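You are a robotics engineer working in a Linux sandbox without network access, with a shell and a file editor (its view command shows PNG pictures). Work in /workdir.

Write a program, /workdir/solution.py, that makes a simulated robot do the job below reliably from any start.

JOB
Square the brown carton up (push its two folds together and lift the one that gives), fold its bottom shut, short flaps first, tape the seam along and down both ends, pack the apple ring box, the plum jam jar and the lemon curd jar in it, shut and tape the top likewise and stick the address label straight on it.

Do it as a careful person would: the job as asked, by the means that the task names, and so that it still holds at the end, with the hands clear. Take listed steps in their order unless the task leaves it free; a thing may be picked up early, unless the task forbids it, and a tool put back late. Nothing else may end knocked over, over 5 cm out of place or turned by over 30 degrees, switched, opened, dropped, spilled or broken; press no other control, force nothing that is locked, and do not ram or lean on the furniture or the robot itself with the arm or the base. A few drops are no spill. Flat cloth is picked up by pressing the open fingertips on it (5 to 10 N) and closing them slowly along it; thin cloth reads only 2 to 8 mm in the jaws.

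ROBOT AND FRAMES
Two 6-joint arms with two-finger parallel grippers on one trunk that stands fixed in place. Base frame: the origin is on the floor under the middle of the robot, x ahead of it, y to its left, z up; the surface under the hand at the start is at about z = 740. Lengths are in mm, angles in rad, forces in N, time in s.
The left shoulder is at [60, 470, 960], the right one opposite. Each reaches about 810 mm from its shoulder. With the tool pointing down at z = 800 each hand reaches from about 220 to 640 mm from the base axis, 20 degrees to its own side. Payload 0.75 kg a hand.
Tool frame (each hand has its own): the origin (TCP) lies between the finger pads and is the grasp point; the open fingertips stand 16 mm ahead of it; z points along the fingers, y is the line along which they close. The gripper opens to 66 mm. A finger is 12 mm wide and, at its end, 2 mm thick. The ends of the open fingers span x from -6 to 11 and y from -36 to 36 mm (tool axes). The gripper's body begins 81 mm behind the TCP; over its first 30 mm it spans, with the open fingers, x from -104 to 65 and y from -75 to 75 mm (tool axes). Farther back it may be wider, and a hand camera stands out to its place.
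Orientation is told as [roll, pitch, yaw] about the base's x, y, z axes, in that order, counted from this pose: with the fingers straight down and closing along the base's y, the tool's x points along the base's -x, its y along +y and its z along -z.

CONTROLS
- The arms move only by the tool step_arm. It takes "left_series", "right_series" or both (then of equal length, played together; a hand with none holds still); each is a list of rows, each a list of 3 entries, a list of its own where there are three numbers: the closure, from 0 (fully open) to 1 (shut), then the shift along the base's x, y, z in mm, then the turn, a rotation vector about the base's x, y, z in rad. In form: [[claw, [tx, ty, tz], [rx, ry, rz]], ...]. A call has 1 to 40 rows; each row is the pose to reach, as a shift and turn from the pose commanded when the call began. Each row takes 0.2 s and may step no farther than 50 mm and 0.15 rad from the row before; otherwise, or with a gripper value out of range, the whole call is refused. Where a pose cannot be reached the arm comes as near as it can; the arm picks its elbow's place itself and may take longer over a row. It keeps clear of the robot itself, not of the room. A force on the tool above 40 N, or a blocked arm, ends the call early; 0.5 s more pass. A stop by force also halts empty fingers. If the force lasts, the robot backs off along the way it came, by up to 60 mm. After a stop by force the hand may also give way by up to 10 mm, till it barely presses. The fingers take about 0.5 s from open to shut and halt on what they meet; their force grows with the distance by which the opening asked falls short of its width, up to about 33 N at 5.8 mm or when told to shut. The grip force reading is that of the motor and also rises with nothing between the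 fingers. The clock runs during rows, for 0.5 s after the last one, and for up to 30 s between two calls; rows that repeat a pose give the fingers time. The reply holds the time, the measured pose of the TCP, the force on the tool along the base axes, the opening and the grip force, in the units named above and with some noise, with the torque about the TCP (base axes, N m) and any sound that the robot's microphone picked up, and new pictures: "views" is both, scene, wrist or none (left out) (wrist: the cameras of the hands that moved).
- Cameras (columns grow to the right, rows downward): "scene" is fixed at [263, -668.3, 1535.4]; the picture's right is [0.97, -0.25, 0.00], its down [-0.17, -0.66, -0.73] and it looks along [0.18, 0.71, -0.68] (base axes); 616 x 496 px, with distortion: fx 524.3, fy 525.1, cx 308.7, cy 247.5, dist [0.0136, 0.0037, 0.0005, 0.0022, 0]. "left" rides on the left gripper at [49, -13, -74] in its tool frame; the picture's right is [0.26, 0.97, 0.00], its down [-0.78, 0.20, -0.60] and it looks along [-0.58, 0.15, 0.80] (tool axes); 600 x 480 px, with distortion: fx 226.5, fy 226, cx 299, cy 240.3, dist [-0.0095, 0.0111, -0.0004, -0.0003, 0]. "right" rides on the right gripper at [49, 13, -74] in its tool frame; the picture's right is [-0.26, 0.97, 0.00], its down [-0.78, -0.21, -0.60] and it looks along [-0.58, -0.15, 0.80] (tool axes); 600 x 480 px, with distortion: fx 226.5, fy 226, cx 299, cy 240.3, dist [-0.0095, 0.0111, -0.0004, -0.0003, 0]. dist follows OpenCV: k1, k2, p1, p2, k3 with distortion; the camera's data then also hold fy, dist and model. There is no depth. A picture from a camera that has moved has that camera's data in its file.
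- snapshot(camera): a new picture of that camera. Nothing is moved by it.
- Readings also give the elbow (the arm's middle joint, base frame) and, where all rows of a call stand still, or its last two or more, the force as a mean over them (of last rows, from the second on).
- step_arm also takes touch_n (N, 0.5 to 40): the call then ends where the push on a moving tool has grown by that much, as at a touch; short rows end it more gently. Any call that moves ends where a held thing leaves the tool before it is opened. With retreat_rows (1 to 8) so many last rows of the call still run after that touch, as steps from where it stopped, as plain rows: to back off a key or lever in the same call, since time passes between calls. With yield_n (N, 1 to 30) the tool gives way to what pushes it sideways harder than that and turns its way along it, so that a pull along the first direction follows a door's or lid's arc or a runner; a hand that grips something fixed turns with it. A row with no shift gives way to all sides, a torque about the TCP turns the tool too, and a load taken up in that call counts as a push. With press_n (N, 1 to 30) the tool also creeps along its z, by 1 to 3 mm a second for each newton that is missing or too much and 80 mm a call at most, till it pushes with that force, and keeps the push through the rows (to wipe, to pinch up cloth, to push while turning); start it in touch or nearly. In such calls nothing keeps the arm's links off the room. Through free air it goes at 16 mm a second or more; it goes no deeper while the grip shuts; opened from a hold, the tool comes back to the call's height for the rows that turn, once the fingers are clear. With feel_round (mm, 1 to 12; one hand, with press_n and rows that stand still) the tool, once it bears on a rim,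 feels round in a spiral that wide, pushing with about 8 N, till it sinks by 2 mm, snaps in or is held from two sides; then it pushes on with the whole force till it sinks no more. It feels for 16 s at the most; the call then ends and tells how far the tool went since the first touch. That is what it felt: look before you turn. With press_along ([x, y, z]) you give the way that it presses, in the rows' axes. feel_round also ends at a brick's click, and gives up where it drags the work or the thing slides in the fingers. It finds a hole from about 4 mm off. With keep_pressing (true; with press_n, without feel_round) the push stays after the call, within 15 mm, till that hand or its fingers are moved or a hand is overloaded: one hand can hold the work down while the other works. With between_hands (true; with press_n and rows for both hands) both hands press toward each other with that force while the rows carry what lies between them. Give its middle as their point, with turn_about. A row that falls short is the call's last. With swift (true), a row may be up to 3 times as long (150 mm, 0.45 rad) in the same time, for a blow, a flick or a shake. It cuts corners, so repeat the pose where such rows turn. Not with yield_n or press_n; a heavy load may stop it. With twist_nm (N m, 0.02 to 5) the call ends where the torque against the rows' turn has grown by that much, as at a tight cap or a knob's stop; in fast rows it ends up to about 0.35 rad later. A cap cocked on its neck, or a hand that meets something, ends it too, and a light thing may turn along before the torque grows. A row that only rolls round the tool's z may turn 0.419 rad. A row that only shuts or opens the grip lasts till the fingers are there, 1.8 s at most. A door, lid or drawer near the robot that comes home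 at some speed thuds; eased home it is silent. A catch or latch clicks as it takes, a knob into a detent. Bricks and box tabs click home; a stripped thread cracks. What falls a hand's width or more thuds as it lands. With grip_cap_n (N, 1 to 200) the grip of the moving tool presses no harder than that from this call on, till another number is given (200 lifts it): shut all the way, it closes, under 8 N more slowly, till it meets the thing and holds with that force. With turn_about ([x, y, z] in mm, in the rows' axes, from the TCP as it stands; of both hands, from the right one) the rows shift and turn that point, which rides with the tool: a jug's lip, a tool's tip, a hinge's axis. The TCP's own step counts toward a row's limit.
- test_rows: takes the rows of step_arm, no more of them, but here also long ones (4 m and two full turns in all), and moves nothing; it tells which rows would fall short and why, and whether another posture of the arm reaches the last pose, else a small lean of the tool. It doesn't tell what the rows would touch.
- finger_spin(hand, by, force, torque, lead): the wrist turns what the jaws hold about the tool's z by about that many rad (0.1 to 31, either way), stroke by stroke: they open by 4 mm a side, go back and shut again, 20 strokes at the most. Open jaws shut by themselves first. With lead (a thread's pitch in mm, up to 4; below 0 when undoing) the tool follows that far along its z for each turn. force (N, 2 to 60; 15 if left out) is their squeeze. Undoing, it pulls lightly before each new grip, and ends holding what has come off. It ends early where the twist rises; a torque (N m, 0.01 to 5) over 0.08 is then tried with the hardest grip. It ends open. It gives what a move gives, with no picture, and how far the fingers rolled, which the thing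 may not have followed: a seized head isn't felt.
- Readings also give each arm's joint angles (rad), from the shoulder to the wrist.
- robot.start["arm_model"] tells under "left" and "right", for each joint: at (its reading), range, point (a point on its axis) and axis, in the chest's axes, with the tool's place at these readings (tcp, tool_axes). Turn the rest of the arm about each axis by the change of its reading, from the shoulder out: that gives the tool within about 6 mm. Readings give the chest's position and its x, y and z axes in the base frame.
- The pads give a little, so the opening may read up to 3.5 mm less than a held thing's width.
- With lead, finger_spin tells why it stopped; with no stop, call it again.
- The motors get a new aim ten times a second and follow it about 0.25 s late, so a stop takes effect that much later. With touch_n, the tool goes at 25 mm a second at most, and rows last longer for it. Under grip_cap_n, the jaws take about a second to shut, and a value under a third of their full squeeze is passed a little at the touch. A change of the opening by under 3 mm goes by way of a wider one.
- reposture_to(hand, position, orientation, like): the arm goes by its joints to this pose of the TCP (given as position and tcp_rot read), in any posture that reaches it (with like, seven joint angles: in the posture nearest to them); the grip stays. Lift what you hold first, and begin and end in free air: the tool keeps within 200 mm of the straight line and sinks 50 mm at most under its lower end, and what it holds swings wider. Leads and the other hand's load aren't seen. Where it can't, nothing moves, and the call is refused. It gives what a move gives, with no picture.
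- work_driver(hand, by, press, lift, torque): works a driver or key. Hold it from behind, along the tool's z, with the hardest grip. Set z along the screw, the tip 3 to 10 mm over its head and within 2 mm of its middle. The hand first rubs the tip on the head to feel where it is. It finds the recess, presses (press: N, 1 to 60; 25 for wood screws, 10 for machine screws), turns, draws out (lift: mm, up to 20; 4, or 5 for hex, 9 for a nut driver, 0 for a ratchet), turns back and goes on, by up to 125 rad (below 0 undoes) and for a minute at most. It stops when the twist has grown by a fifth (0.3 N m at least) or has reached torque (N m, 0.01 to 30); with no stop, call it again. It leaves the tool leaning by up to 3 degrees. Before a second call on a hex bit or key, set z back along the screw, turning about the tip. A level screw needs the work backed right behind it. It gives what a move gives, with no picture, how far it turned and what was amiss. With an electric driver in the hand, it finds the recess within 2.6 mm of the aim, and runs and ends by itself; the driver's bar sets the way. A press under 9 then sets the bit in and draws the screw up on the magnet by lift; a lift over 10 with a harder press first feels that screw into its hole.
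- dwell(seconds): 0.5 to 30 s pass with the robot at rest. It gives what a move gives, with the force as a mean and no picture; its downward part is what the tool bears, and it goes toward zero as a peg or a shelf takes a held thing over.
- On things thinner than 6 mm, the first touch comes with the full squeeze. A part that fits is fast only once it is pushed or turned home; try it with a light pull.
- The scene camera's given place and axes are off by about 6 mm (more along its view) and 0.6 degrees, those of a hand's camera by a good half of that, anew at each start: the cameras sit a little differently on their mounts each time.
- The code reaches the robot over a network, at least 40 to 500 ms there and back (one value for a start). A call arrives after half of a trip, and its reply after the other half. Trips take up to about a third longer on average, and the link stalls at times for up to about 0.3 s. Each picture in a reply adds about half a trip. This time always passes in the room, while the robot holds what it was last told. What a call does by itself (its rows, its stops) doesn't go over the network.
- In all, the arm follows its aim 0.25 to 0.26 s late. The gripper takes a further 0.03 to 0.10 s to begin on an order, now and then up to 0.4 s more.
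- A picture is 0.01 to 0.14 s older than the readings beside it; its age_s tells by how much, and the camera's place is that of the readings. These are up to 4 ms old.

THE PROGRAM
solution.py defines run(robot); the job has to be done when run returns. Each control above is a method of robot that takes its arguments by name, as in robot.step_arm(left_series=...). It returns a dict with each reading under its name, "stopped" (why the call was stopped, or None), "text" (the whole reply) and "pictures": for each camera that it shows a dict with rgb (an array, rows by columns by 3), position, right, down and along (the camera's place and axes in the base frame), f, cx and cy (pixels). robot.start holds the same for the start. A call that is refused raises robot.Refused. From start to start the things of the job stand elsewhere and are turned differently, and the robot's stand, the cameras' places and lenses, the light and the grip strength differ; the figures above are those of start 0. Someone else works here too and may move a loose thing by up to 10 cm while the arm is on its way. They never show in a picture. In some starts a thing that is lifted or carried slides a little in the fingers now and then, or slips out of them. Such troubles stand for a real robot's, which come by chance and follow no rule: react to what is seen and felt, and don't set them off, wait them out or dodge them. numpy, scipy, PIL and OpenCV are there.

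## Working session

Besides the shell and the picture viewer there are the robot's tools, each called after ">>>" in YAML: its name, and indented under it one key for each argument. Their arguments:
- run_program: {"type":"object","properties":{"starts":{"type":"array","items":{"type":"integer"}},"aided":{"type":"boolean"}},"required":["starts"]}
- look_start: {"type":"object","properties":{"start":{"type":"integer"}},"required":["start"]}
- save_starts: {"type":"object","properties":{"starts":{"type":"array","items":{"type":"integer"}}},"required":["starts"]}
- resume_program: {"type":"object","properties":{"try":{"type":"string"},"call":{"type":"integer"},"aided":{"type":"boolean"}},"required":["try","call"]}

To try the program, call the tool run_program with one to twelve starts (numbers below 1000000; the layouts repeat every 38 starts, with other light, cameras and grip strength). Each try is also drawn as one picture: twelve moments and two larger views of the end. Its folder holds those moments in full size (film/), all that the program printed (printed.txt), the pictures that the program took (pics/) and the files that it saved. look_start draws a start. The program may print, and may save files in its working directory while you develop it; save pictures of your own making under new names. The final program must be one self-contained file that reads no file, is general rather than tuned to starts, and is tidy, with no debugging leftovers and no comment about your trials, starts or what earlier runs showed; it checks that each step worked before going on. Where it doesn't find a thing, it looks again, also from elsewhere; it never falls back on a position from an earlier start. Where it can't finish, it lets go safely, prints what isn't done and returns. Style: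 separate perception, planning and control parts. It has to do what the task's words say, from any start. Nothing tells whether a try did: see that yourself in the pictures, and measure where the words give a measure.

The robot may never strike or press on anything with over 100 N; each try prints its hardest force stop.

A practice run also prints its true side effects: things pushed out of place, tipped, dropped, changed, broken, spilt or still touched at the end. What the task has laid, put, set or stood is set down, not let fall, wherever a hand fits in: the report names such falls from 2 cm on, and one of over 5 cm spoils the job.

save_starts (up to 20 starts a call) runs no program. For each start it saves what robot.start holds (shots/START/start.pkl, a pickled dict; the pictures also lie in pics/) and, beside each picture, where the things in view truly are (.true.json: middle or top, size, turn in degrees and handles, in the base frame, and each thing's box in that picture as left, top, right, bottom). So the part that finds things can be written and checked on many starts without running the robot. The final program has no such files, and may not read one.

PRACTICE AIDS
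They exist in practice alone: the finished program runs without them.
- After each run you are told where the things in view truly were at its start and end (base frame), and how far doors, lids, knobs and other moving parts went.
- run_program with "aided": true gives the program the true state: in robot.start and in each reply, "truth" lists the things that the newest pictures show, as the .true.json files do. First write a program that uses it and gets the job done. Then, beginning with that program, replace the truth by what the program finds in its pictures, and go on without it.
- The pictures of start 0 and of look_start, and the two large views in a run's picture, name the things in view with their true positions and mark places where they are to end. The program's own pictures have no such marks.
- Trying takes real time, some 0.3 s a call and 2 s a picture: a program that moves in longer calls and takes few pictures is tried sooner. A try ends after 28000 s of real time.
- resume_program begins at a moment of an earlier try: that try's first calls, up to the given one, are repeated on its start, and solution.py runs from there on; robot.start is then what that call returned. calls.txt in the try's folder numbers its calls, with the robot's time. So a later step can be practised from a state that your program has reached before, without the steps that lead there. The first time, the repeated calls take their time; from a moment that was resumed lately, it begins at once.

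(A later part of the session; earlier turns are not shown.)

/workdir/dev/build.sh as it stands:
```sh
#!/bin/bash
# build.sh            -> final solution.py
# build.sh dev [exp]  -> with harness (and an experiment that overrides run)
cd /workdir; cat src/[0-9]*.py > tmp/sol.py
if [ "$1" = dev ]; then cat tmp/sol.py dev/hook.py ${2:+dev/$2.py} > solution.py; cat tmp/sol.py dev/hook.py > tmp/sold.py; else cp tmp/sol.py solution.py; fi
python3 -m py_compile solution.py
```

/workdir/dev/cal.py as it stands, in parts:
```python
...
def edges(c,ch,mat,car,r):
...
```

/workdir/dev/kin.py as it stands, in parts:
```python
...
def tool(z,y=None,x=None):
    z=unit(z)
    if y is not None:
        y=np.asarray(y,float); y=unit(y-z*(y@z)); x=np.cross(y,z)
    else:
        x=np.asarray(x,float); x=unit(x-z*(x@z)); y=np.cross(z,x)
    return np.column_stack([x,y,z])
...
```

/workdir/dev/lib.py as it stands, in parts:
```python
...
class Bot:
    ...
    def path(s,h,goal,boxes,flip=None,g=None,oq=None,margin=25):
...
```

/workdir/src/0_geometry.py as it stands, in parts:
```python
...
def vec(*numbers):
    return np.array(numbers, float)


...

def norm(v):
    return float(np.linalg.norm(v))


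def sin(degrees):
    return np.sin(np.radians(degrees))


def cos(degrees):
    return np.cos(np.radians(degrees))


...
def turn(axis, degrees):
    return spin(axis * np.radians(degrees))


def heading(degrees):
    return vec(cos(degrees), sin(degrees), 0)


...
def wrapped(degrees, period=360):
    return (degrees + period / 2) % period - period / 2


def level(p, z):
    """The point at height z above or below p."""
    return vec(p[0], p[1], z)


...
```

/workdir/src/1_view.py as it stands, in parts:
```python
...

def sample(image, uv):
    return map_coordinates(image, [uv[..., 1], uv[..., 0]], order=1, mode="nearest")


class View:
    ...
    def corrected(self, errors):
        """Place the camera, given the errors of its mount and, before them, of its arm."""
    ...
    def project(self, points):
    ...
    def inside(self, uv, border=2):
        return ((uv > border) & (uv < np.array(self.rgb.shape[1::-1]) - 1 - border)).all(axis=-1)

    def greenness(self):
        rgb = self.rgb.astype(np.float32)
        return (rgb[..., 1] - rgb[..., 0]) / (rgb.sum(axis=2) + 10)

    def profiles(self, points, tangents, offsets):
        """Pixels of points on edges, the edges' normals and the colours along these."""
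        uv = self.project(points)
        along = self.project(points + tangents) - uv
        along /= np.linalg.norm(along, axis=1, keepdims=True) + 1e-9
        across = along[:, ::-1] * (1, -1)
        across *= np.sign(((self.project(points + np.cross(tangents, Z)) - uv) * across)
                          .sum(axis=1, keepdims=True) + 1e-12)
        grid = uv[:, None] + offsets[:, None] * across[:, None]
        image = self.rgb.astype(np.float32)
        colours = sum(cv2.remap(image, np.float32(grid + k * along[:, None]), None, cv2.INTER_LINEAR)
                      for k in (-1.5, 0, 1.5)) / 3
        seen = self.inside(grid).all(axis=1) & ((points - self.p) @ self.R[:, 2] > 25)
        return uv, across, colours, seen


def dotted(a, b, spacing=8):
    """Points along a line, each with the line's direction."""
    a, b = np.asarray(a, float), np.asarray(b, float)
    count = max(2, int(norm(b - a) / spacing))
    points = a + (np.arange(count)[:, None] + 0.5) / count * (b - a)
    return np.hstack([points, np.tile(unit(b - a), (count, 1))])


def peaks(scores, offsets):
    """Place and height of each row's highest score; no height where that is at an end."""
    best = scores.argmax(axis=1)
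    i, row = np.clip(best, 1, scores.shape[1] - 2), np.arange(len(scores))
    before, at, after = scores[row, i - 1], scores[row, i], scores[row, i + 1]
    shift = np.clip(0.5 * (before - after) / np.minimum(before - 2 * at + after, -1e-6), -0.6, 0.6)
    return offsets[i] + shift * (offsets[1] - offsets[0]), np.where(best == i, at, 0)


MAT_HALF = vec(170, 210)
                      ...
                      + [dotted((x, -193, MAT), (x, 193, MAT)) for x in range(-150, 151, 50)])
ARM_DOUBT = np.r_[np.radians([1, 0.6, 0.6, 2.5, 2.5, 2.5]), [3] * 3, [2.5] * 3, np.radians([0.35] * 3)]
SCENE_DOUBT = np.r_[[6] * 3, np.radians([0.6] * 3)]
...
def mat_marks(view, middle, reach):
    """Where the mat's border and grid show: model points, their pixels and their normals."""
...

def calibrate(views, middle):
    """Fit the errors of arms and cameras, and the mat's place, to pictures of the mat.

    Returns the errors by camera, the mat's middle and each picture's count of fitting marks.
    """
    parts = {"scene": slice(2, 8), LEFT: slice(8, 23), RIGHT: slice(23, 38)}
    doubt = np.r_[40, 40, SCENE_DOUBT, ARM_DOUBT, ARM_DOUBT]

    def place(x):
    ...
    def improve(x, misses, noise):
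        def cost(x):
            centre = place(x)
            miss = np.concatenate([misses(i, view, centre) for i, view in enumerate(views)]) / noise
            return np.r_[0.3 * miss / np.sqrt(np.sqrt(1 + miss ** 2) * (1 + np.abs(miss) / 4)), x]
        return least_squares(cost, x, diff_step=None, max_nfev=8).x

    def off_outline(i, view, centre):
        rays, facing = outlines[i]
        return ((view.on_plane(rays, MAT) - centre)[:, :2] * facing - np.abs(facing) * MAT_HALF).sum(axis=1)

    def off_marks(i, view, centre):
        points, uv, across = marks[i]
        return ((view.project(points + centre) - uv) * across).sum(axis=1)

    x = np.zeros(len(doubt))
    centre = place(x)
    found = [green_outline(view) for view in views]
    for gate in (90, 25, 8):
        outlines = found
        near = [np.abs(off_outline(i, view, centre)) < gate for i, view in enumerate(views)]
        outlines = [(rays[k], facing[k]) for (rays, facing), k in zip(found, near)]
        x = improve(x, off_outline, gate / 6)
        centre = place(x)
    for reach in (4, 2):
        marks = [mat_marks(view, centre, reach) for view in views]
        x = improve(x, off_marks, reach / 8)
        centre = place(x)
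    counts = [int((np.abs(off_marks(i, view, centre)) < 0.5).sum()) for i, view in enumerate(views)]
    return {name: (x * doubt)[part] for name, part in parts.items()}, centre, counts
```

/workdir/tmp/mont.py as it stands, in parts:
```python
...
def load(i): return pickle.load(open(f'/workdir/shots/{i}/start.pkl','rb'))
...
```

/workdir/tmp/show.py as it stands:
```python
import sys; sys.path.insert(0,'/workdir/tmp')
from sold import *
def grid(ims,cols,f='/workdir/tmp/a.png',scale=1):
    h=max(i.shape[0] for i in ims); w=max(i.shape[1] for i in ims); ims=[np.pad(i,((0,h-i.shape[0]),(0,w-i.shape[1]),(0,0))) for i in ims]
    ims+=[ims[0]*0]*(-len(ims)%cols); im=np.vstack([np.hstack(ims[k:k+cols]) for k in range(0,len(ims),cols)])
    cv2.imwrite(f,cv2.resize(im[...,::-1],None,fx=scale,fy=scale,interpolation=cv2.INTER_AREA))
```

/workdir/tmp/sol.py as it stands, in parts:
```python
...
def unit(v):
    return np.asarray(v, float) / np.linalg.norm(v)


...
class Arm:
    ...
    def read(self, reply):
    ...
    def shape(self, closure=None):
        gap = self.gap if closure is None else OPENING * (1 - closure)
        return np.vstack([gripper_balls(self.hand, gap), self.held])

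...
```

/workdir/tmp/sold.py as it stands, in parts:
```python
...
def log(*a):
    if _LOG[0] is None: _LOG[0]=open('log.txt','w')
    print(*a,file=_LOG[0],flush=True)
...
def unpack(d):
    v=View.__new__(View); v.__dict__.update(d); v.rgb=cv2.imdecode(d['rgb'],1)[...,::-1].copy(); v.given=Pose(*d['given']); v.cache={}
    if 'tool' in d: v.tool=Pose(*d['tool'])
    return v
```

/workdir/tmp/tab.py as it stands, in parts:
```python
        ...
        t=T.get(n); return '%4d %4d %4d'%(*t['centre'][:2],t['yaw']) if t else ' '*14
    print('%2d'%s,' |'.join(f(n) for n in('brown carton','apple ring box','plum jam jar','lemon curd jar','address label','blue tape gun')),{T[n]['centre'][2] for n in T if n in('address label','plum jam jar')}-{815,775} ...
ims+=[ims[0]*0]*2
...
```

```bash
cd /workdir; python3 - <<'E'
import re
s=open('src/1_view.py').read()
s=s.replace('''    def greenness(self):
        rgb = self.rgb.astype(np.float32)
        return (rgb[..., 1] - rgb[..., 0]) / (rgb.sum(axis=2) + 10)
''','''    def greenness(self):
        rgb = self.rgb.astype(np.float32)
        return (rgb[..., 1] - rgb[..., 0]) / (rgb.sum(axis=2) + 10)

    def sees(self, points, panels=()):
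        """Which points are in the picture and hidden neither by an arm nor by a panel."""
        sight = points - self.p
        far = np.linalg.norm(sight, axis=-1)
        sight = sight / far[..., None]
        seen = self.inside(self.project(points)) & (far * (sight @ self.R[:, 2]) > 20)
        for *middle, radius in self.blockers:
            to_ball = middle - self.p
            if norm(to_ball) > radius:
                along = sight @ to_ball
                seen &= (along < 0) | (along > far) | (to_ball @ to_ball - along ** 2 > radius ** 2)
        for corner, side, other in panels:
            normal = np.cross(side, other)
            along = (corner - self.p) @ normal / (sight @ normal + 1e-9)
            at = (self.p - corner + sight * along[..., None]) @ np.linalg.pinv([side, other])
            seen &= (along < 0) | (along > far - 7) | (np.abs(at - 0.5) > 0.49).any(axis=-1)
        return seen
''')
s=s.replace('''        across *= np.sign(((self.project(points + np.cross(tangents, Z)) - uv) * across)
                          .sum(axis=1, keepdims=True) + 1e-12)
''','''        outward = self.project(points + np.cross(tangents, Z)) - uv
        across[(outward * across).sum(axis=1) < 0] *= -1
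''')
s=s.replace("count = max(2, int(norm(b - a) / spacing))","count = max(2, int(norm(b - a) / spacing + 0.01))")
s=s.replace('''ARM_DOUBT =''','''FINGER_LINES = np.vstack([dotted((a[0], a[1] * side, 16), (b[0], b[1] * side, 16), 1.2) for side in (1, -1)
                          for a, b in (((1, 33), (7.5, 33)), ((8.5, 35.5), (6.8, 42)))])
ARM_DOUBT =''')
s=s.replace('''def calibrate(views, middle):''','''def finger_marks(view):
    """Where the ends of the open fingers show: tool points, their pixels and their normals."""
    if view.name not in HANDS:
        return np.zeros((0, 3)), np.zeros((0, 2)), np.zeros((0, 2))
    lines = placed(FINGER_LINES, *view.tool)
    offsets = np.arange(-11, 11.1, 0.5)
    uv, across, colours, seen = view.profiles(lines[:, :3], lines[:, 3:], offsets)
    light = colours.mean(axis=2)
    step = np.abs(light[:, 4:] - light[:, :-4]) * (light.min(axis=1, keepdims=True) < 70)
    shift, height = peaks(step, offsets[2:-2])
    good = seen & (height > 25)
    return FINGER_LINES[good, :3], (uv + shift[:, None] * across)[good], across[good]


def softened(miss):
    """Misses, in units of their noise, with less weight for the wide ones."""
    return 0.3 * miss / np.sqrt(np.sqrt(1 + miss ** 2) * (1 + np.abs(miss) / 4))


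def calibrate(views, middle):''')
s=s.replace('''            return np.r_[0.3 * miss / np.sqrt(np.sqrt(1 + miss ** 2) * (1 + np.abs(miss) / 4)), x]
        return least_squares(cost, x, diff_step=None, max_nfev=8).x''','''            return np.r_[softened(miss), x]
        return least_squares(cost, x, max_nfev=8).x''')
s=s.replace('''    x = np.zeros(len(doubt))
''','''    def off_marks_and_fingers(i, view, centre):
        points, uv, across = fingers[i]
        off = (view.project(view.tool.p + points @ view.tool.R.T) - uv) * across if len(uv) else uv
        return np.r_[off_marks(i, view, centre), 0.4 * off.sum(axis=1)]

    x = np.zeros(len(doubt))
''')
s=s.replace('''        marks = [mat_marks(view, centre, reach) for view in views]
        x = improve(x, off_marks, reach / 8)''','''        marks = [mat_marks(view, centre, reach) for view in views]
        fingers = [finger_marks(view) for view in views]
        x = improve(x, off_marks_and_fingers, reach / 8)''')
s=s.replace('''def peaks(''','''def placed(lines, p, R):
    return np.hstack([p + lines[:, :3] @ R.T, lines[:, 3:] @ R.T])


def peaks(''')
s=s.replace('''def sample(image, uv):''','''def sample(image, uv):''')
open('src/1_view.py','w').write(s)
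E
cat > src/2_things.py <<'E'


# =============================================================================
# Perception: things
# =============================================================================

Fit = namedtuple("Fit", "x share count")    # with the share and the count of edge points found
Kind = namedtuple("Kind", "size top yaws patches lines")


def outline(*corners, spacing=6):
    return np.vstack([dotted(corners[i - 1], corners[i], spacing) for i in range(len(corners))])


def rectangle(x0, x1, y0, y1, z, spacing=6):
    return outline((x0, y0, z), (x1, y0, z), (x1, y1, z), (x0, y1, z), spacing=spacing)


def circle(x, y, z, radius, spacing=4):
    angles = np.linspace(0, 360, int(2 * np.pi * radius / spacing), endpoint=False)
    return np.array([[*(vec(x, y, z) + radius * heading(a)), *heading(a + 90)] for a in angles])


def tints(view):
    """How well each pixel has each of the colours by which things are told apart."""
    def ramp(value, none, full):
        return np.clip((value - none) / (full - none), 0, 1)

    rgb = cv2.GaussianBlur(view.rgb, (3, 3), 0).astype(np.float32)
    light = rgb.sum(axis=2)
    r, g, b = np.moveaxis(rgb, 2, 0) / (light + 10)
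    light /= np.percentile(light[::8, ::8], 85)
    return {"green": ramp(g - r, 0.01, 0.06) * ramp(g - b, 0, 0.03),
            "purple": ramp(np.minimum(r, b) - g, 0.02, 0.08),
            "yellow": ramp(g - b, 0.17, 0.24) * ramp(r - g, 0.16, 0.11),
            "blue": ramp(b - r, 0.04, 0.12),
            "pale": ramp(light, 0.55, 0.8) * ramp(r - b, 0.15, 0.09),
            "dark": ramp(light, 0.6, 0.45) * ramp(r - b, 0.15, 0.09) * ramp(g - r, 0.09, 0.05)}


def jar(colour):
    return Kind((54, 54, 70), 810, [0], [(colour, 1.3, 0, 0, 34, 34), (colour, -0.8, 0, 0, 80, 80)],
                circle(0, 0, 810, 24.3, 3))


APPLES, JAM, CURD = GOODS = ("apple ring box", "plum jam jar", "lemon curd jar")
FLAT_CARTON, GUN, LABEL = "flat carton", "tape gun", "address label"
GUN_HEIGHT = 769.0
KINDS = {    # patches: colour, weight, middle and size on the thing's top
    JAM: jar("purple"),
    CURD: jar("yellow"),
    APPLES: Kind((115, 50, 62), 802, range(-90, 90, 6),
                 [("pale", 0.5, 0, 0, 98, 26), ("green", -0.3, 0, 0, 98, 26),
                  ("green", 0.3, 0, 21, 112, 7), ("green", 0.3, 0, -21, 112, 7)],
                 np.vstack([rectangle(-57, 57, -24.5, 24.5, 802), rectangle(-52, 52, -15.5, 15.5, 802)])),
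    LABEL: Kind((114, 76, 75), 815, range(-66, 67, 6),
                [("pale", 0.5, 0, 0, 110, 72), ("dark", 0.2, 70, 0, 18, 100),
                 ("dark", 0.15, 26, 49, 100, 14), ("dark", 0.15, 26, -49, 100, 14)],
                rectangle(-57, 57, -38, 38, 815, 4)),
    GUN: Kind((307, 125, 58), 792, range(-180, 180, 6),
              [("blue", 0.5, 34, 9, 50, 50), ("blue", 0.5, -93, -16, 116, 16)],
              np.vstack([circle(34, 9, 796, 54), circle(34, 9, 796, 37.5), circle(139, -52, 796, 12),
                         rectangle(-155, -30, -26, -6, 783)])),
    FLAT_CARTON: Kind((370, 256, 13), 752, range(-138, -41, 3), [],
                      np.vstack([dotted((x0, y0 * side, z), (x1, y1 * side, z)) for side in (1, -1)
                                 for x0, y0, x1, y1, z in (
                                     (-187, 0, -187, 44, 751), (187, 0, 187, 48, 754),
                                     (-183, 50, -183, 124, 751), (183, 52, 183, 128, 755),
                                     (-183, 124, -28, 124, 753), (-22, 128, 183, 128, 755),
                                     (-27.5, 50, -27.5, 124, 754), (-22.5, 52, -22.5, 128, 755))])),
}


def from_above(views, z, middle, half, grain):
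    """The tints on a level square, as a mean over the views, and the points that they belong to."""
    steps = np.arange(-half, half + 1, grain)
    points = level(middle, z) + steps[:, None, None] * X + steps[None, :, None] * Y
    sums, weights = {}, 0
    for view in views:
        uv = np.float32(view.project(points))
        weight = view.sees(points) * (view.K[0, 0] / np.linalg.norm(points - view.p, axis=2)
                                      * np.clip(unit_rows(view.p - points)[..., 2], 0, 1) ** 2)
        weights = weights + weight
        for name, image in tints(view).items():
            sums[name] = sums.get(name, 0) + weight * cv2.remap(image, uv, None, cv2.INTER_LINEAR)
    return {name: total / (weights + 0.01) for name, total in sums.items()}, weights > 0, points


def best_match(layers, patches, yaws, points):
    """Place (x, y, yaw) and score of the best match of coloured patches to a view from above."""
    grain = points[1, 0, 0] - points[0, 0, 0]
    reach = max(np.hypot(abs(x) + length / 2, abs(y) + width / 2) for _, _, x, y, length, width in patches)
    steps = np.arange(-int(reach / grain), int(reach / grain) + 1) * grain
    best = (None, -1)
    for yaw in yaws:
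        u, v = (steps[:, None] * d[0] + steps[None, :] * d[1] for d in (heading(yaw), heading(yaw + 90)))
        score = 0
        for colour, weight, x, y, length, width in patches:
            kernel = (np.clip((length / 2 - abs(u - x)) / grain + 0.5, 0, 1)
                      * np.clip((width / 2 - abs(v - y)) / grain + 0.5, 0, 1))
            score = score + cv2.filter2D(layers[colour], -1, kernel * weight / kernel.sum(),
                                         borderType=cv2.BORDER_CONSTANT)
        at = np.unravel_index(score.argmax(), score.shape)
        best = max(best, (np.r_[points[at][:2], yaw], score[at]), key=lambda option: option[1])
    return best


def shades(rgb):
    """Colours on a scale on which a change of hue counts more than one of light."""
    logs = np.log(np.float32(rgb) + 12)
    light = logs.mean(axis=-1, keepdims=True)
    return 2 * logs - 1.3 * light


def slide(views, lines, panels, x, span, yaw_span):
    """The place (x, y, yaw) near x at which a model's edges lie best on the pictures' edges."""
    steps = np.linspace(-span, span, 21)
    turns = np.linspace(-yaw_span, yaw_span, 11) if yaw_span else [0]
    shifts = (steps[:, None, None] * X + steps[None, :, None] * Y).reshape(-1, 1, 3)
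    pivot, scores = level(x, 0), np.zeros((len(turns), len(shifts)))
    for view in views:
        shown = lines[view.sees(lines[:, :3], panels)]
        if len(shown) < 5:
            continue
        shown = shown[::1 + len(shown) // 200]
        along = view.project(shown[:, :3] + shown[:, 3:]) - view.project(shown[:, :3])
        slant = np.round(np.arctan2(along[:, 1], along[:, 0]) / np.radians(30)).astype(int) % 6
        image = cv2.GaussianBlur(shades(view.rgb), (0, 0), 1)
        dv, du = np.gradient(image, axis=(0, 1))
        blur = max(1, span / 14 * view.K[0, 0] / np.median(np.linalg.norm(shown[:, :3] - view.p, axis=1)))
        maps = []
        for a in range(0, 180, 30):
            edge = (np.linalg.norm(dv * cos(a) - du * sin(a), axis=2)
                    - np.linalg.norm(du * cos(a) + dv * sin(a), axis=2))
            edge = np.sqrt(np.clip(edge / 0.08, 0, 1))
            maps.append(np.pad(cv2.GaussianBlur(edge, (0, 0), blur)[1:-1, 1:-1], 1))
        for score, yaw in zip(scores, turns):
            uv = view.project(pivot + (shown[:, :3] - pivot) @ turn(Z, yaw).T + shifts)
            uv = np.clip(np.round(uv), 0, np.array(view.rgb.shape[1::-1]) - 1).astype(int)
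            score += np.array(maps)[slant, uv[..., 1], uv[..., 0]].sum(axis=1)
    i, j = np.unravel_index(scores.argmax(), scores.shape)
    return x + np.r_[shifts[j, 0, :2], turns[i], np.zeros(len(x) - 3)] if scores.any() else x


def edge_marks(view, lines, panels, reach):
    """Which of a model's edge points are in view and show as edges, with their pixels and normals."""
    offsets = np.arange(-reach - 1.5, reach + 1.6, 0.5)
    uv, across, colours, seen = view.profiles(lines[:, :3], lines[:, 3:], offsets)
    seen &= view.sees(lines[:, :3], panels)
    colours, offsets = shades(colours), offsets[2:-2]
    step = np.linalg.norm(colours[:, 4:] - colours[:, :-4], axis=2)
    shift, height = peaks(step * (1 - 0.3 * (offsets / offsets[-1]) ** 2), offsets)
    found = seen & (height > 0.06)
    return seen, found, (uv + shift[:, None] * across)[found], across[found]


def fit(views, model, start, doubt, reaches=(4, 2.5, 1.5)):
    """Fit a model, which gives edges and hiding panels for its parameters, to the pictures."""
    def misses(x):
        points = model(x)[0][:, :3]
        return np.concatenate([((view.project(points[found]) - uv) * across).sum(axis=1) / noise
                               for view, noise, (_, found, uv, across) in zip(views, noises, marks)])

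    x = start = np.asarray(start, float)
    noises = [0.5 + 0.5 * view.K[0, 0] / norm(model(x)[0][:, :3].mean(axis=0) - view.p) for view in views]
    for reach in reaches:
        marks = [edge_marks(view, *model(x), reach * noise) for view, noise in zip(views, noises)]
        x = start + doubt * least_squares(lambda d: np.r_[softened(misses(start + d * doubt) * 5 / reach), d],
                                          (x - start) / doubt, max_nfev=6).x
    count = int((np.abs(misses(x)) < 1).sum())
    return Fit(x, count / max(1, sum(seen.sum() for seen, *_ in marks)), count)


def find(views, name, middle, half, mat=None):
    """Place (x, y, yaw) of a thing that rests within half of a middle, or None."""
    def model(x):
        return placed(kind.lines, level(x, 0), turn(Z, x[2])), ()

    kind = KINDS[name]
    layers, seen, points = from_above(views, kind.top, middle, half + max(kind.size) / 2, 3 + half // 150)
    patches = kind.patches
    if name == FLAT_CARTON:
        on_mat = (np.abs(points - mat)[..., :2] < MAT_HALF - 8).all(axis=2)
        layers["cover"] = seen * (on_mat * (1 - layers["green"]) - layers["green"])
        patches = [("cover", 1, 0, 0, 370, 254)]
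    x, score = best_match(layers, patches, kind.yaws, points)
    if score < 0.45:
        return None
    x = slide(views, *model(x), x, 12, 5 * (len(kind.yaws) > 1))
    found = fit(views, model, x, vec(10, 10, 5))
    DEBUG.append((score, found))
    return found.x if found.share > 0.4 and found.count > 20 else None
DEBUG=[]
E
python3 - <<'E'
s=open('/workdir/src/0_geometry.py').read()
s=s.replace('''def norm(v):''','''def unit_rows(v):
    return v / (np.linalg.norm(v, axis=-1, keepdims=True) + 1e-9)


def norm(v):''')
open('/workdir/src/0_geometry.py','w').write(s)
E
dev/build.sh dev; cat > tmp/tf.py <<'E'
import sys; sys.path.insert(0,'/workdir/tmp')
from show import *
def draw(v,lines,panels=(),col=(255,0,255),k=2,pad=15):
    im=cv2.resize(v.rgb,None,fx=k,fy=k,interpolation=cv2.INTER_CUBIC); uv=v.project(lines[v.sees(lines[:,:3],panels),:3])*k+(k-1)/2
    if not len(uv): return im[:10,:10]
    for p in uv: cv2.circle(im,tuple(np.round(p).astype(int)),0,col,-1)
    a=np.maximum(uv.min(0)-pad*k,0).astype(int); b=(uv.max(0)+pad*k).astype(int); return im[a[1]:b[1],a[0]:b[0]]
if __name__=='__main__':
  ims=[]
  for s in (0,7,21,23,34,20,1,6):
    o,T,m=pickle.load(open(f'data/c/{s}.pkl','rb')); V=[(t,unpack(d)) for t,d in o if t!='start']
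    if len(sys.argv)>1:
        E,c,n=calibrate([v for t,v in V],m); E0,c0=pickle.load(open(f'data/c/{s}_cal.pkl','rb')); pickle.dump((E,c),open(f'data/c/{s}_cal2.pkl','wb'))
        print(s,c[:2],c0[:2],*[E[h][9:12] for h in HANDS],*[np.degrees(E[h][:6]-E0[h][:6]) for h in HANDS],sum(n))
    E,c=pickle.load(open(f'data/c/{s}_cal2.pkl','rb'))
    for t,v in V: v.corrected(E[v.name])
    W=[v for t,v in V]; out='%2d'%s
    for name,tn,mid,half in((FLAT_CARTON,'brown carton',c,110),(JAM,JAM,c+Y*340,220),(CURD,CURD,c+Y*340,220),(APPLES,APPLES,c+Y*340,220),(LABEL,LABEL,c+Y*340,220),(GUN,'blue tape gun',c-Y*340,150)):
        t0=time.time(); DEBUG.clear(); x=find(W,name,mid,half,c); t=T[tn]; p=np.array(t['centre'][:2]); yaw=t['yaw']
        if name==FLAT_CARTON: p=p+heading(yaw)[:2]*80
        if name==LABEL: yaw+=90
        out+=' | %s'%name[:5]+(' none' if x is None else ' %4.1f %4.1f'%tuple(x[:2]-p)+(' %4.1f'%wrapped(x[2]-yaw,180) if name not in(JAM,CURD) else ''))+(' (%.2f %.2f)'%(DEBUG[0][0],DEBUG[0][1].share) if DEBUG else '')
        if s==21 and x is not None:
            L=placed(KINDS[name].lines,level(x,0),turn(Z,x[2])); v=max(W,key=lambda v:v.sees(L[:,:3]).sum()/norm(v.p-L[0,:3])); ims.append(draw(v,L,k=3 if name in(FLAT_CARTON,GUN) else 5,pad=8))
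    print(out,'%.1fs'%(time.time()-t0))
  grid(ims,3)
E
python3 tmp/tf.py cal
```

```text
0 [ 444.3 -147.1] [ 444.3 -147.2] [-2.2 -0.7  2.7] [-1.8 -1.7 -1.5] [-0.  0. -0. -0.  0.  0.] [ 0. -0.  0.  0. -0.  0.] 3988
 0 | flat   0.6 -0.0 -0.1 (0.90 0.73) | plum   1.8 -0.7 (0.83 0.90) | lemon  2.6 -2.7 (0.85 0.80) | apple  2.3 -1.3 -0.1 (1.00 0.78) | addre  2.6 -1.3 -0.0 (0.88 0.86) | tape   4.0  1.6  0.6 (0.88 0.75) 6.1s
7 [ 447.7 -297. ] [ 447.9 -297.2] [-0.1 -1.   0.5] [-5.4 -0.5  3.1] [-0.  -0.   0.  -0.   0.   0.1] [ 0.   0.1 -0.  -0.   0.   0.2] 3320
 7 | flat   7.0  0.5 -0.1 (0.96 0.79) | plum   4.6 -3.1 (0.99 0.76) | lemon  5.4 -3.1 (0.98 0.80) | apple  5.8 -0.3 -0.1 (0.95 0.80) | addre  5.9  0.4  0.4 (0.89 0.82) | tape   7.0  1.5  1.1 (0.83 0.68) 5.5s
21 [ 441.7 -144.2] [ 441.9 -144. ] [-2.4 -0.3  2.8] [-5.2 -2.7 -4.1] [ 0. -0.  0.  0.  0.  0.] [-0. -0.  0. -0.  0.  0.] 3577
21 | flat   2.7  3.1  0.6 (0.99 0.75) | plum  -0.9  2.5 (0.96 0.89) | lemon -0.8  1.9 (0.88 0.86) | apple -1.4  2.6  0.3 (1.01 0.86) | addre -1.0  2.4 -0.2 (0.84 0.68) | tape   1.4  5.0  0.9 (0.84 0.62) 5.2s
23 [ 538.9 -298.1] [ 538.7 -298. ] [ 1.8  1.6 -2.6] [-1.4 -0.5  2.2] [-0.  0. -0. -0. -0.  0.] [-0.   0.2 -0.1 -0.   0.  -0. ] 2820
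23 | flat  -4.9 -0.8  0.0 (0.99 0.67) | plum  -4.6 -3.4 (0.97 0.66) | lemon -3.8 -2.3 (1.02 0.68) | apple -2.0  0.2  0.8 (1.03 0.81) | addre -4.5 -1.4  0.2 (0.91 0.61) | tape  -1.0  0.1  1.6 (0.85 0.73) 5.0s
34 [ 496.6 -147. ] [ 496.5 -146.7] [ 4.8  2.1 -3.4] [ 6.6  3.4 -5.3] [ 0.  -0.  -0.   0.  -0.   0.1] [-0. -0.  0.  0. -0. -0.] 4081
34 | flat   6.4  0.8  0.0 (0.93 0.78) | plum   4.3 -1.6 (1.01 0.86) | lemon  5.2  0.1 (0.88 0.67) | apple  4.2 -0.1 -0.0 (0.94 0.73) | addre  4.9  0.3 -0.4 (0.81 0.86) | tape   7.0  1.3  1.5 (0.68 0.69) 4.6s
20 [ 389.6 -195.4] [ 389.6 -195.3] [-5.9  2.7  9. ] [ 2.8  1.  -6.7] [ 0.   0.  -0.   0.  -0.   0.1] [ 0. -0.  0. -0. -0.  0.] 2817
20 | flat  -3.1  1.8  0.4 (0.94 0.82) | plum  -3.9 -0.6 (0.99 0.83) | lemon -2.2 -0.8 (0.95 0.85) | apple -2.8  0.8 -0.1 (0.78 0.79) | addre -4.2  0.2  0.0 (0.89 0.79) | tape   0.0  5.5  2.4 (0.80 0.76) 4.0s
1 [ 389.2 -147.4] [ 389.  -147.3] [ 4.2 -0.3 -3.3] [ 2.1  3.1 -2.9] [-0.  0. -0.  0.  0.  0.] [-0.  0. -0. -0.  0.  0.] 2321
 1 | flat  -3.5 -0.4  0.4 (0.95 0.72) | plum  -2.6 -1.0 (0.90 0.86) | lemon -3.1 -1.7 (0.78 0.82) | apple -3.6 -0.4  0.0 (0.81 0.71) | addre -2.9 -0.1  0.5 (0.88 0.93) | tape  -1.4  1.3  1.2 (0.76 0.70) 3.4s
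6 [ 388.9 -247.2] [ 389.3 -247.1] [ 0.3  1.  -2.3] [-5.9 -0.   1. ] [ 0.  -0.   0.   0.   0.   0.1] [ 0.  -0.1 -0.1 -0.2  0.3  0.3] 2208
 6 | flat  -1.6  0.4  0.1 (0.96 0.75) | plum  -2.6 -1.1 (0.99 0.85) | lemon -4.0 -1.2 (0.99 0.75) | apple -1.9  0.3  0.2 (1.03 0.89) | addre -2.6 -0.7 -0.2 (0.93 1.00) | tape  -2.7  2.2  2.5 (0.85 0.72) 3.7s
```

View /workdir/tmp/a.png

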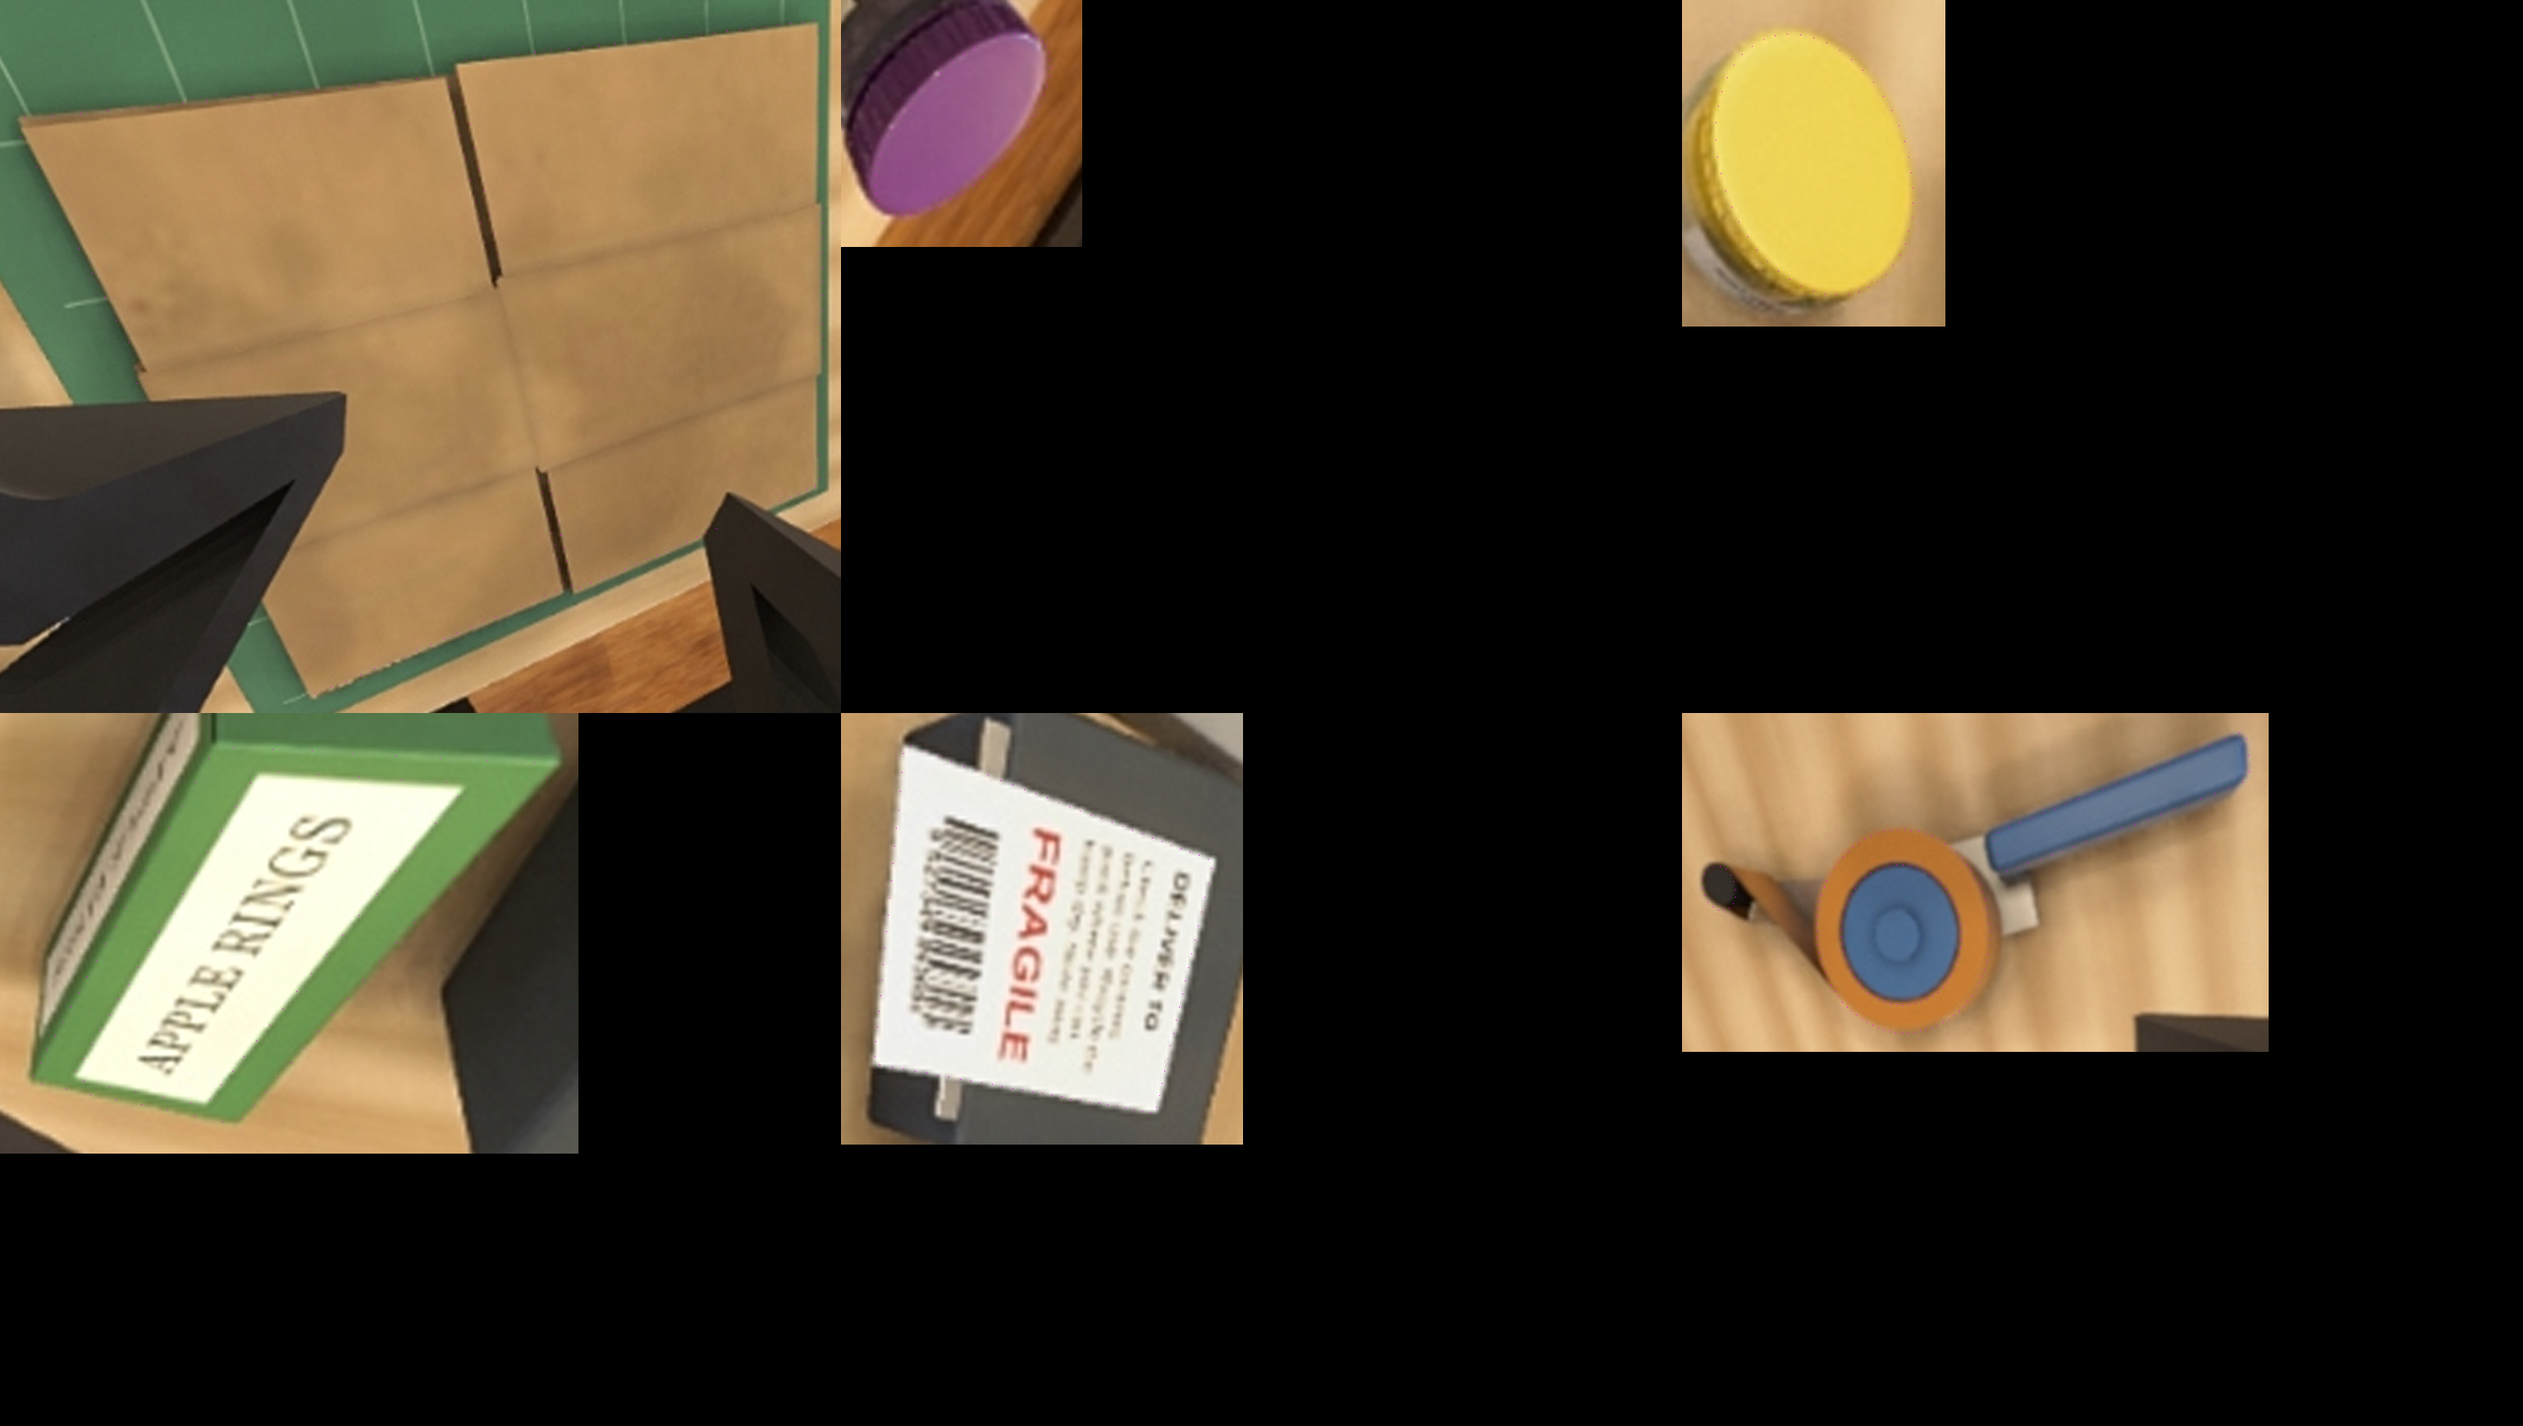

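```bash
cd /workdir; cat > tmp/tg.py <<'E'
import sys; sys.path.insert(0,'/workdir/tmp')
from tf import *
def model(x):
    ht,rz,rR,hR,hz,os_,ot,oz,h0,h1,hw,hh,bz=x[3:]
    def circ(a,b,z,r,n): A=np.linspace(0,2*np.pi,n,endpoint=False); return np.c_[a+r*np.cos(A),b+r*np.sin(A),A*0+z,-np.sin(A),np.cos(A),A*0]
    def seg(a,b,n): a,b=vec(*a),vec(*b); return np.c_[a+(b-a)*((np.arange(n)+.5)/n)[:,None],np.tile(unit(b-a),(n,1))]
    L=np.vstack([circ(34,ht,rz,rR,80),circ(34,ht,hz,hR,60),circ(os_,ot,oz,12,20),seg((-150,-16-hw,hh),(-36,-16-hw,hh),25),seg((-150,-16+hw,hh),(-36,-16+hw,hh),25),seg((h0,-23,hh),(h0,-9,hh),6),seg((h1,-23,hh),(h1,-9,hh),6)])
    return placed(L,level(x,0),turn(Z,x[2])),()
R=[]
for s in (0,7,21,23,34,20):
    o,T,m=pickle.load(open(f'data/c/{s}.pkl','rb')); V=[unpack(d) for t,d in o if t!='start']; E,c=pickle.load(open(f'data/c/{s}_cal2.pkl','rb'))
    for v in V: v.corrected(E[v.name])
    x=find(V,GUN,c-Y*340,150); f=fit(V,model,np.r_[x,9,796,54,37.5,796,139,-52,796,-155,-30,10,783,0],np.r_[5,5,3,[3]*13],(4,3,2,1.5))
    print(s,f.x[3:],'%.2f'%f.share,'yaw %.1f'%(f.x[2]-T['blue tape gun']['yaw'])); R.append(f.x[3:])
    out=[]
    for h in HANDS:
        M=[]
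        for v in V:
            if v.name==h:
                P,uv,a=finger_marks(v); d=((v.project(v.tool.p+P@v.tool.R.T)-uv)*a).sum(1); M+=list(zip(map(tuple,P),d))
        g=lambda f:[d for P,d in M if f(P)]
        out+=['%d:%.1f'%(len(k),np.median(k)) if k else '-' for k in(g(lambda P:P[1]==33),g(lambda P:P[1]==-33),g(lambda P:P[1]>34),g(lambda P:P[1]<-34))]+['|']
    print('    fingers px',*out)
print(np.median(R,0))
E
python3 tmp/tg.py
```

```text
0 [   9.8  794.    53.7   36.2  793.8  138.8  -50.7  795.4 -154.6  -25.5   10.5  783.     0. ] 0.92 yaw -0.3
    fingers px 44:0.8 45:0.5 42:1.3 44:0.5 | 50:0.1 50:-0.6 44:-0.6 50:0.7 |
7 [   9.8  793.5   53.7   36.   793.5  139.5  -51.   794.1 -154.8  -26.1   10.3  783.2    0. ] 0.88 yaw 0.1
    fingers px 43:-1.0 42:-0.1 43:-1.8 43:0.6 | 49:-0.1 50:-0.9 50:0.1 50:-0.9 |
21 [  10.4  793.4   53.4   36.3  793.5  139.2  -50.   793.3 -154.4  -25.4   10.5  781.7    0. ] 0.86 yaw -0.1
    fingers px 42:0.4 45:0.7 41:-0.4 45:-0.6 | 49:-0.2 50:0.0 41:-1.9 50:0.6 |
23 [  10.3  794.4   53.3   36.   794.6  139.1  -50.3  794.9 -153.   -26.1    9.5  784.7    0. ] 0.84 yaw 0.2
    fingers px 39:0.7 36:-1.9 37:-1.1 38:0.3 | 43:-0.7 50:-0.3 43:-0.1 50:-0.0 |
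34 [  10.   793.8   53.5   36.2  794.   138.4  -49.8  794.8 -154.4  -25.6   10.3  784.1    0. ] 0.89 yaw 0.2
    fingers px 45:-0.5 44:0.3 45:-0.9 45:1.6 | 46:-0.0 49:-0.2 48:-1.7 50:1.0 |
20 [   9.6  793.7   53.6   36.3  793.6  138.8  -50.7  795.  -154.3  -26.5   10.9  782.9    0. ] 0.92 yaw 0.8
    fingers px 23:-0.4 35:0.9 23:-0.3 33:2.5 | 25:0.5 25:-1.6 25:-0.5 21:0.8 |
[   9.9  793.7   53.6   36.2  793.7  139.   -50.5  794.8 -154.4  -25.9   10.4  783.1    0. ]
```

```bash
cd /workdir; grep -h -A24 "stage 1 " runs/029*/log.txt | cut -c1-150; grep -h -A22 "stage 9 " runs/048*/log.txt | cut -c1-150;  grep -h -A26 "stage 20 " runs/050*/log.txt | cut -c1-150
```

```text
== stage 9 after call 115
   route left 1 [ 48.  34. 111. -22. -52. -69.] clr [26.]
   jump 2.9s [ 0.2 -0.8 -0.3  0.2  0.  -0.2] None
   route right 3 [  5.  22. 141. -62. -77. -65.] clr [33.]
   jump 2.2s [-0.   0.6  0.5  0.4 -0.1 -0.1] None
#123 near L [406. -48. 888.] [-3.  5.  3.] R [ 406. -219.  885.] [-2. -3.  3.] th 87.7 [411.0, -52.0, 871.0] 179.0 90
#124 clamped L [407. -48. 888.] [-2. 14.  2.] R [ 407. -218.  885.] [ -1. -10.   2.] th 87.7 [412.0, -52.0, 871.0] 179.0 90
#125 turned L [428. -23. 881.] [-5. 14.  1.] R [ 425. -195.  878.] [ -5. -12.   1.] th 87.7 [411.0, -28.0, 879.0] -84.0 91
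   q [  40.   42.   73. -121.  -48.   99.] [  17.   24.  106. -121.  -61.   77.]
#126 down L [428. -23. 853.] [ 1. 10.  3.] R [ 426. -195.  850.] [  2. -10.   1.] th 87.7 [413.0, -28.0, 851.0] -91.0 91
#128 free L [424.   1. 849.] [ 6. -4. -3.] R [ 425. -219.  851.] [ 5.  1. -3.] th 87.7 [413.0, -28.0, 851.0] -90.0 92
== stage 10 after call 128
   route left 3 [ 48.  31. 118. -19. -60. -80.] clr [32.]
   route right 3 [ 11.  21. 144. -55. -81. -78.] clr [33.]
#132 near L [389. -25. 903.] [-4.  6.  4.] R [ 389. -197.  900.] [-2. -4.  2.] th 87.7 [416.0, -27.0, 851.0] -89.0 92
#133 clamped L [389. -25. 903.] [-1. 13.  4.] R [ 391. -196.  900.] [ -1. -11.   4.] th 87.7 [417.0, -27.0, 851.0] -89.0 92
#134 turned L [427.   0. 851.] [-5. 13.  1.] R [ 426. -171.  849.] [ -4. -12.  -0.] th 87.7 [378.0, -4.0, 802.0] 0.0 91
   q [  41.   39.   80. -131.  -39.   97.] [  24.   24.  108. -124.  -47.   75.]
#135 down L [435.   1. 838.] [-1. 16. 14.] R [ 431. -170.  838.] [ -9. -22.  27.] th 87.7 [377.0, -4.0, 792.0] 0.0 90
#137 free L [424.  24. 820.] [ 4. -3. -3.] R [ 426. -194.  826.] [ 2.  2. -2.] th 87.7 [377.0, -3.0, 792.0] 0.0 90
== stage 20 after call 265
   route right 3 [ 20.  20.  76.  43.  61. -89.] clr [12.]
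#268 135,-45 rol [133.   0. -45.] true [130. -11. -47.] t [ 2. -0.  0.] F [ 1. -0. -2.] M 0.21 [389.0, -244.0, 792.0] 21.5
#269 126,-45 rol [123.  -2. -51.] true [121. -12. -53.] t [4. 1. 5.] F [ 8.  3. -5.] M 0.19 [389.0, -244.0, 792.0] 21.5
#270 120,-45 rol [129.  -4. -46.] true [116. -13. -48.] t [4. 4. 5.] F [14.  2. -5.] M -0.85 [389.0, -244.0, 792.0] 22.1
   txt #271 heard: rip
#271 120,-25 rol [126.   4. -23.] true [116.  -1. -24.] t [4. 1. 4.] F [ 6. -0. -8.] M -0.93 [389.0, -244.0, 792.0] 22.5
   txt #272 heard: rip
#272 120,-2 rol [125.   3.  -1.] true [117.   1.  -2.] t [ 4. -1.  3.] F [ 6.  1. -6.] M -0.93 [389.0, -244.0, 792.0] 22.4
   txt #273 heard: rip
#273 119,9 rol [119.   5.  11.] true [110.   1.   8.] t [ 4. -4.  3.] F [11.  2. -1.] M -0.62 [389.0, -244.0, 792.0] 22.4
#274 112,13 rol [113.   0.  13.] true [111.  -3.   8.] t [ 4. -4.  3.] F [ 9.  3. -0.] M -0.58 [389.0, -244.0, 792.0] 22.4
#275 100,12 rol [107.  -5.  14.] true [111. -10.   7.] t [-2. -1.  3.] F [7. 2. 1.] M -0.54 [389.0, -244.0, 792.0] 22.4
   txt #276 heard: rip
#276 65,12 rol [64.  1. 19.] true [70. -9. 12.] t [-1. -1.  3.] F [4. 1. 7.] M -0.45 [389.0, -244.0, 792.0] 23.2
   txt #277 heard: rip
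#277 25,12 rol [25.  1. 18.] true [31. -9. 12.] t [-1. -2.  3.] F [3. 1. 7.] M -0.56 [389.0, -244.0, 792.0] 23.2
#280 moved L [ 381. -100.  848.] [-2.  3. 21.] R [ 360. -157. 1016.] [3. 0. 6.] th 88.8 [387.0, -81.0, 792.0] -1.0 90
   txt #281 heard: rip, rip, rip
#281 -25,12 rol [-24.  -1.  18.] true [-22.  -8.  11.] t [-2. -1.  3.] F [3. 1. 4.] M -0.64 [389.0, -244.0, 792.0] 23.2
   txt #282 heard: rip, rip, rip
#282 -70,12 rol [-71.   2.  18.] true [-72.  -8.  11.] t [-1. -2.  3.] F [2. 2. 3.] M -0.53 [389.0, -244.0, 792.0] 23.2
   txt #283 heard: rip, rip
#283 -104,12 rol [-103.   -2.   17.] true [-103.   -9.   10.] t [-1. -1.  3.] F [ 0. -0.  7.] M -0.94 [389.0, -244.0, 792.0] 23.3
#284 -116,11 rol [-126.   -3.    3.] true [-135.  -16.  -13.] t [6. 1. 3.] F [ 1. -2. -3.] M 0.30 [389.0, -244.0, 792.0] 21.7
#285 -128,4 rol [-125.   -1.    1.] true [-123.  -12.   -4.] t [4. 1. 5.] F [-2. -3. -3.] M 0.46 [389.0, -244.0, 792.0] 21.7
#286 -130,-14 rol [-126.    1.  -12.] true [-125.  -13.  -17.] t [2. 1. 4.] F [ 1. -1. -2.] M 0.33 [389.0, -244.0, 792.0] 21.7
```

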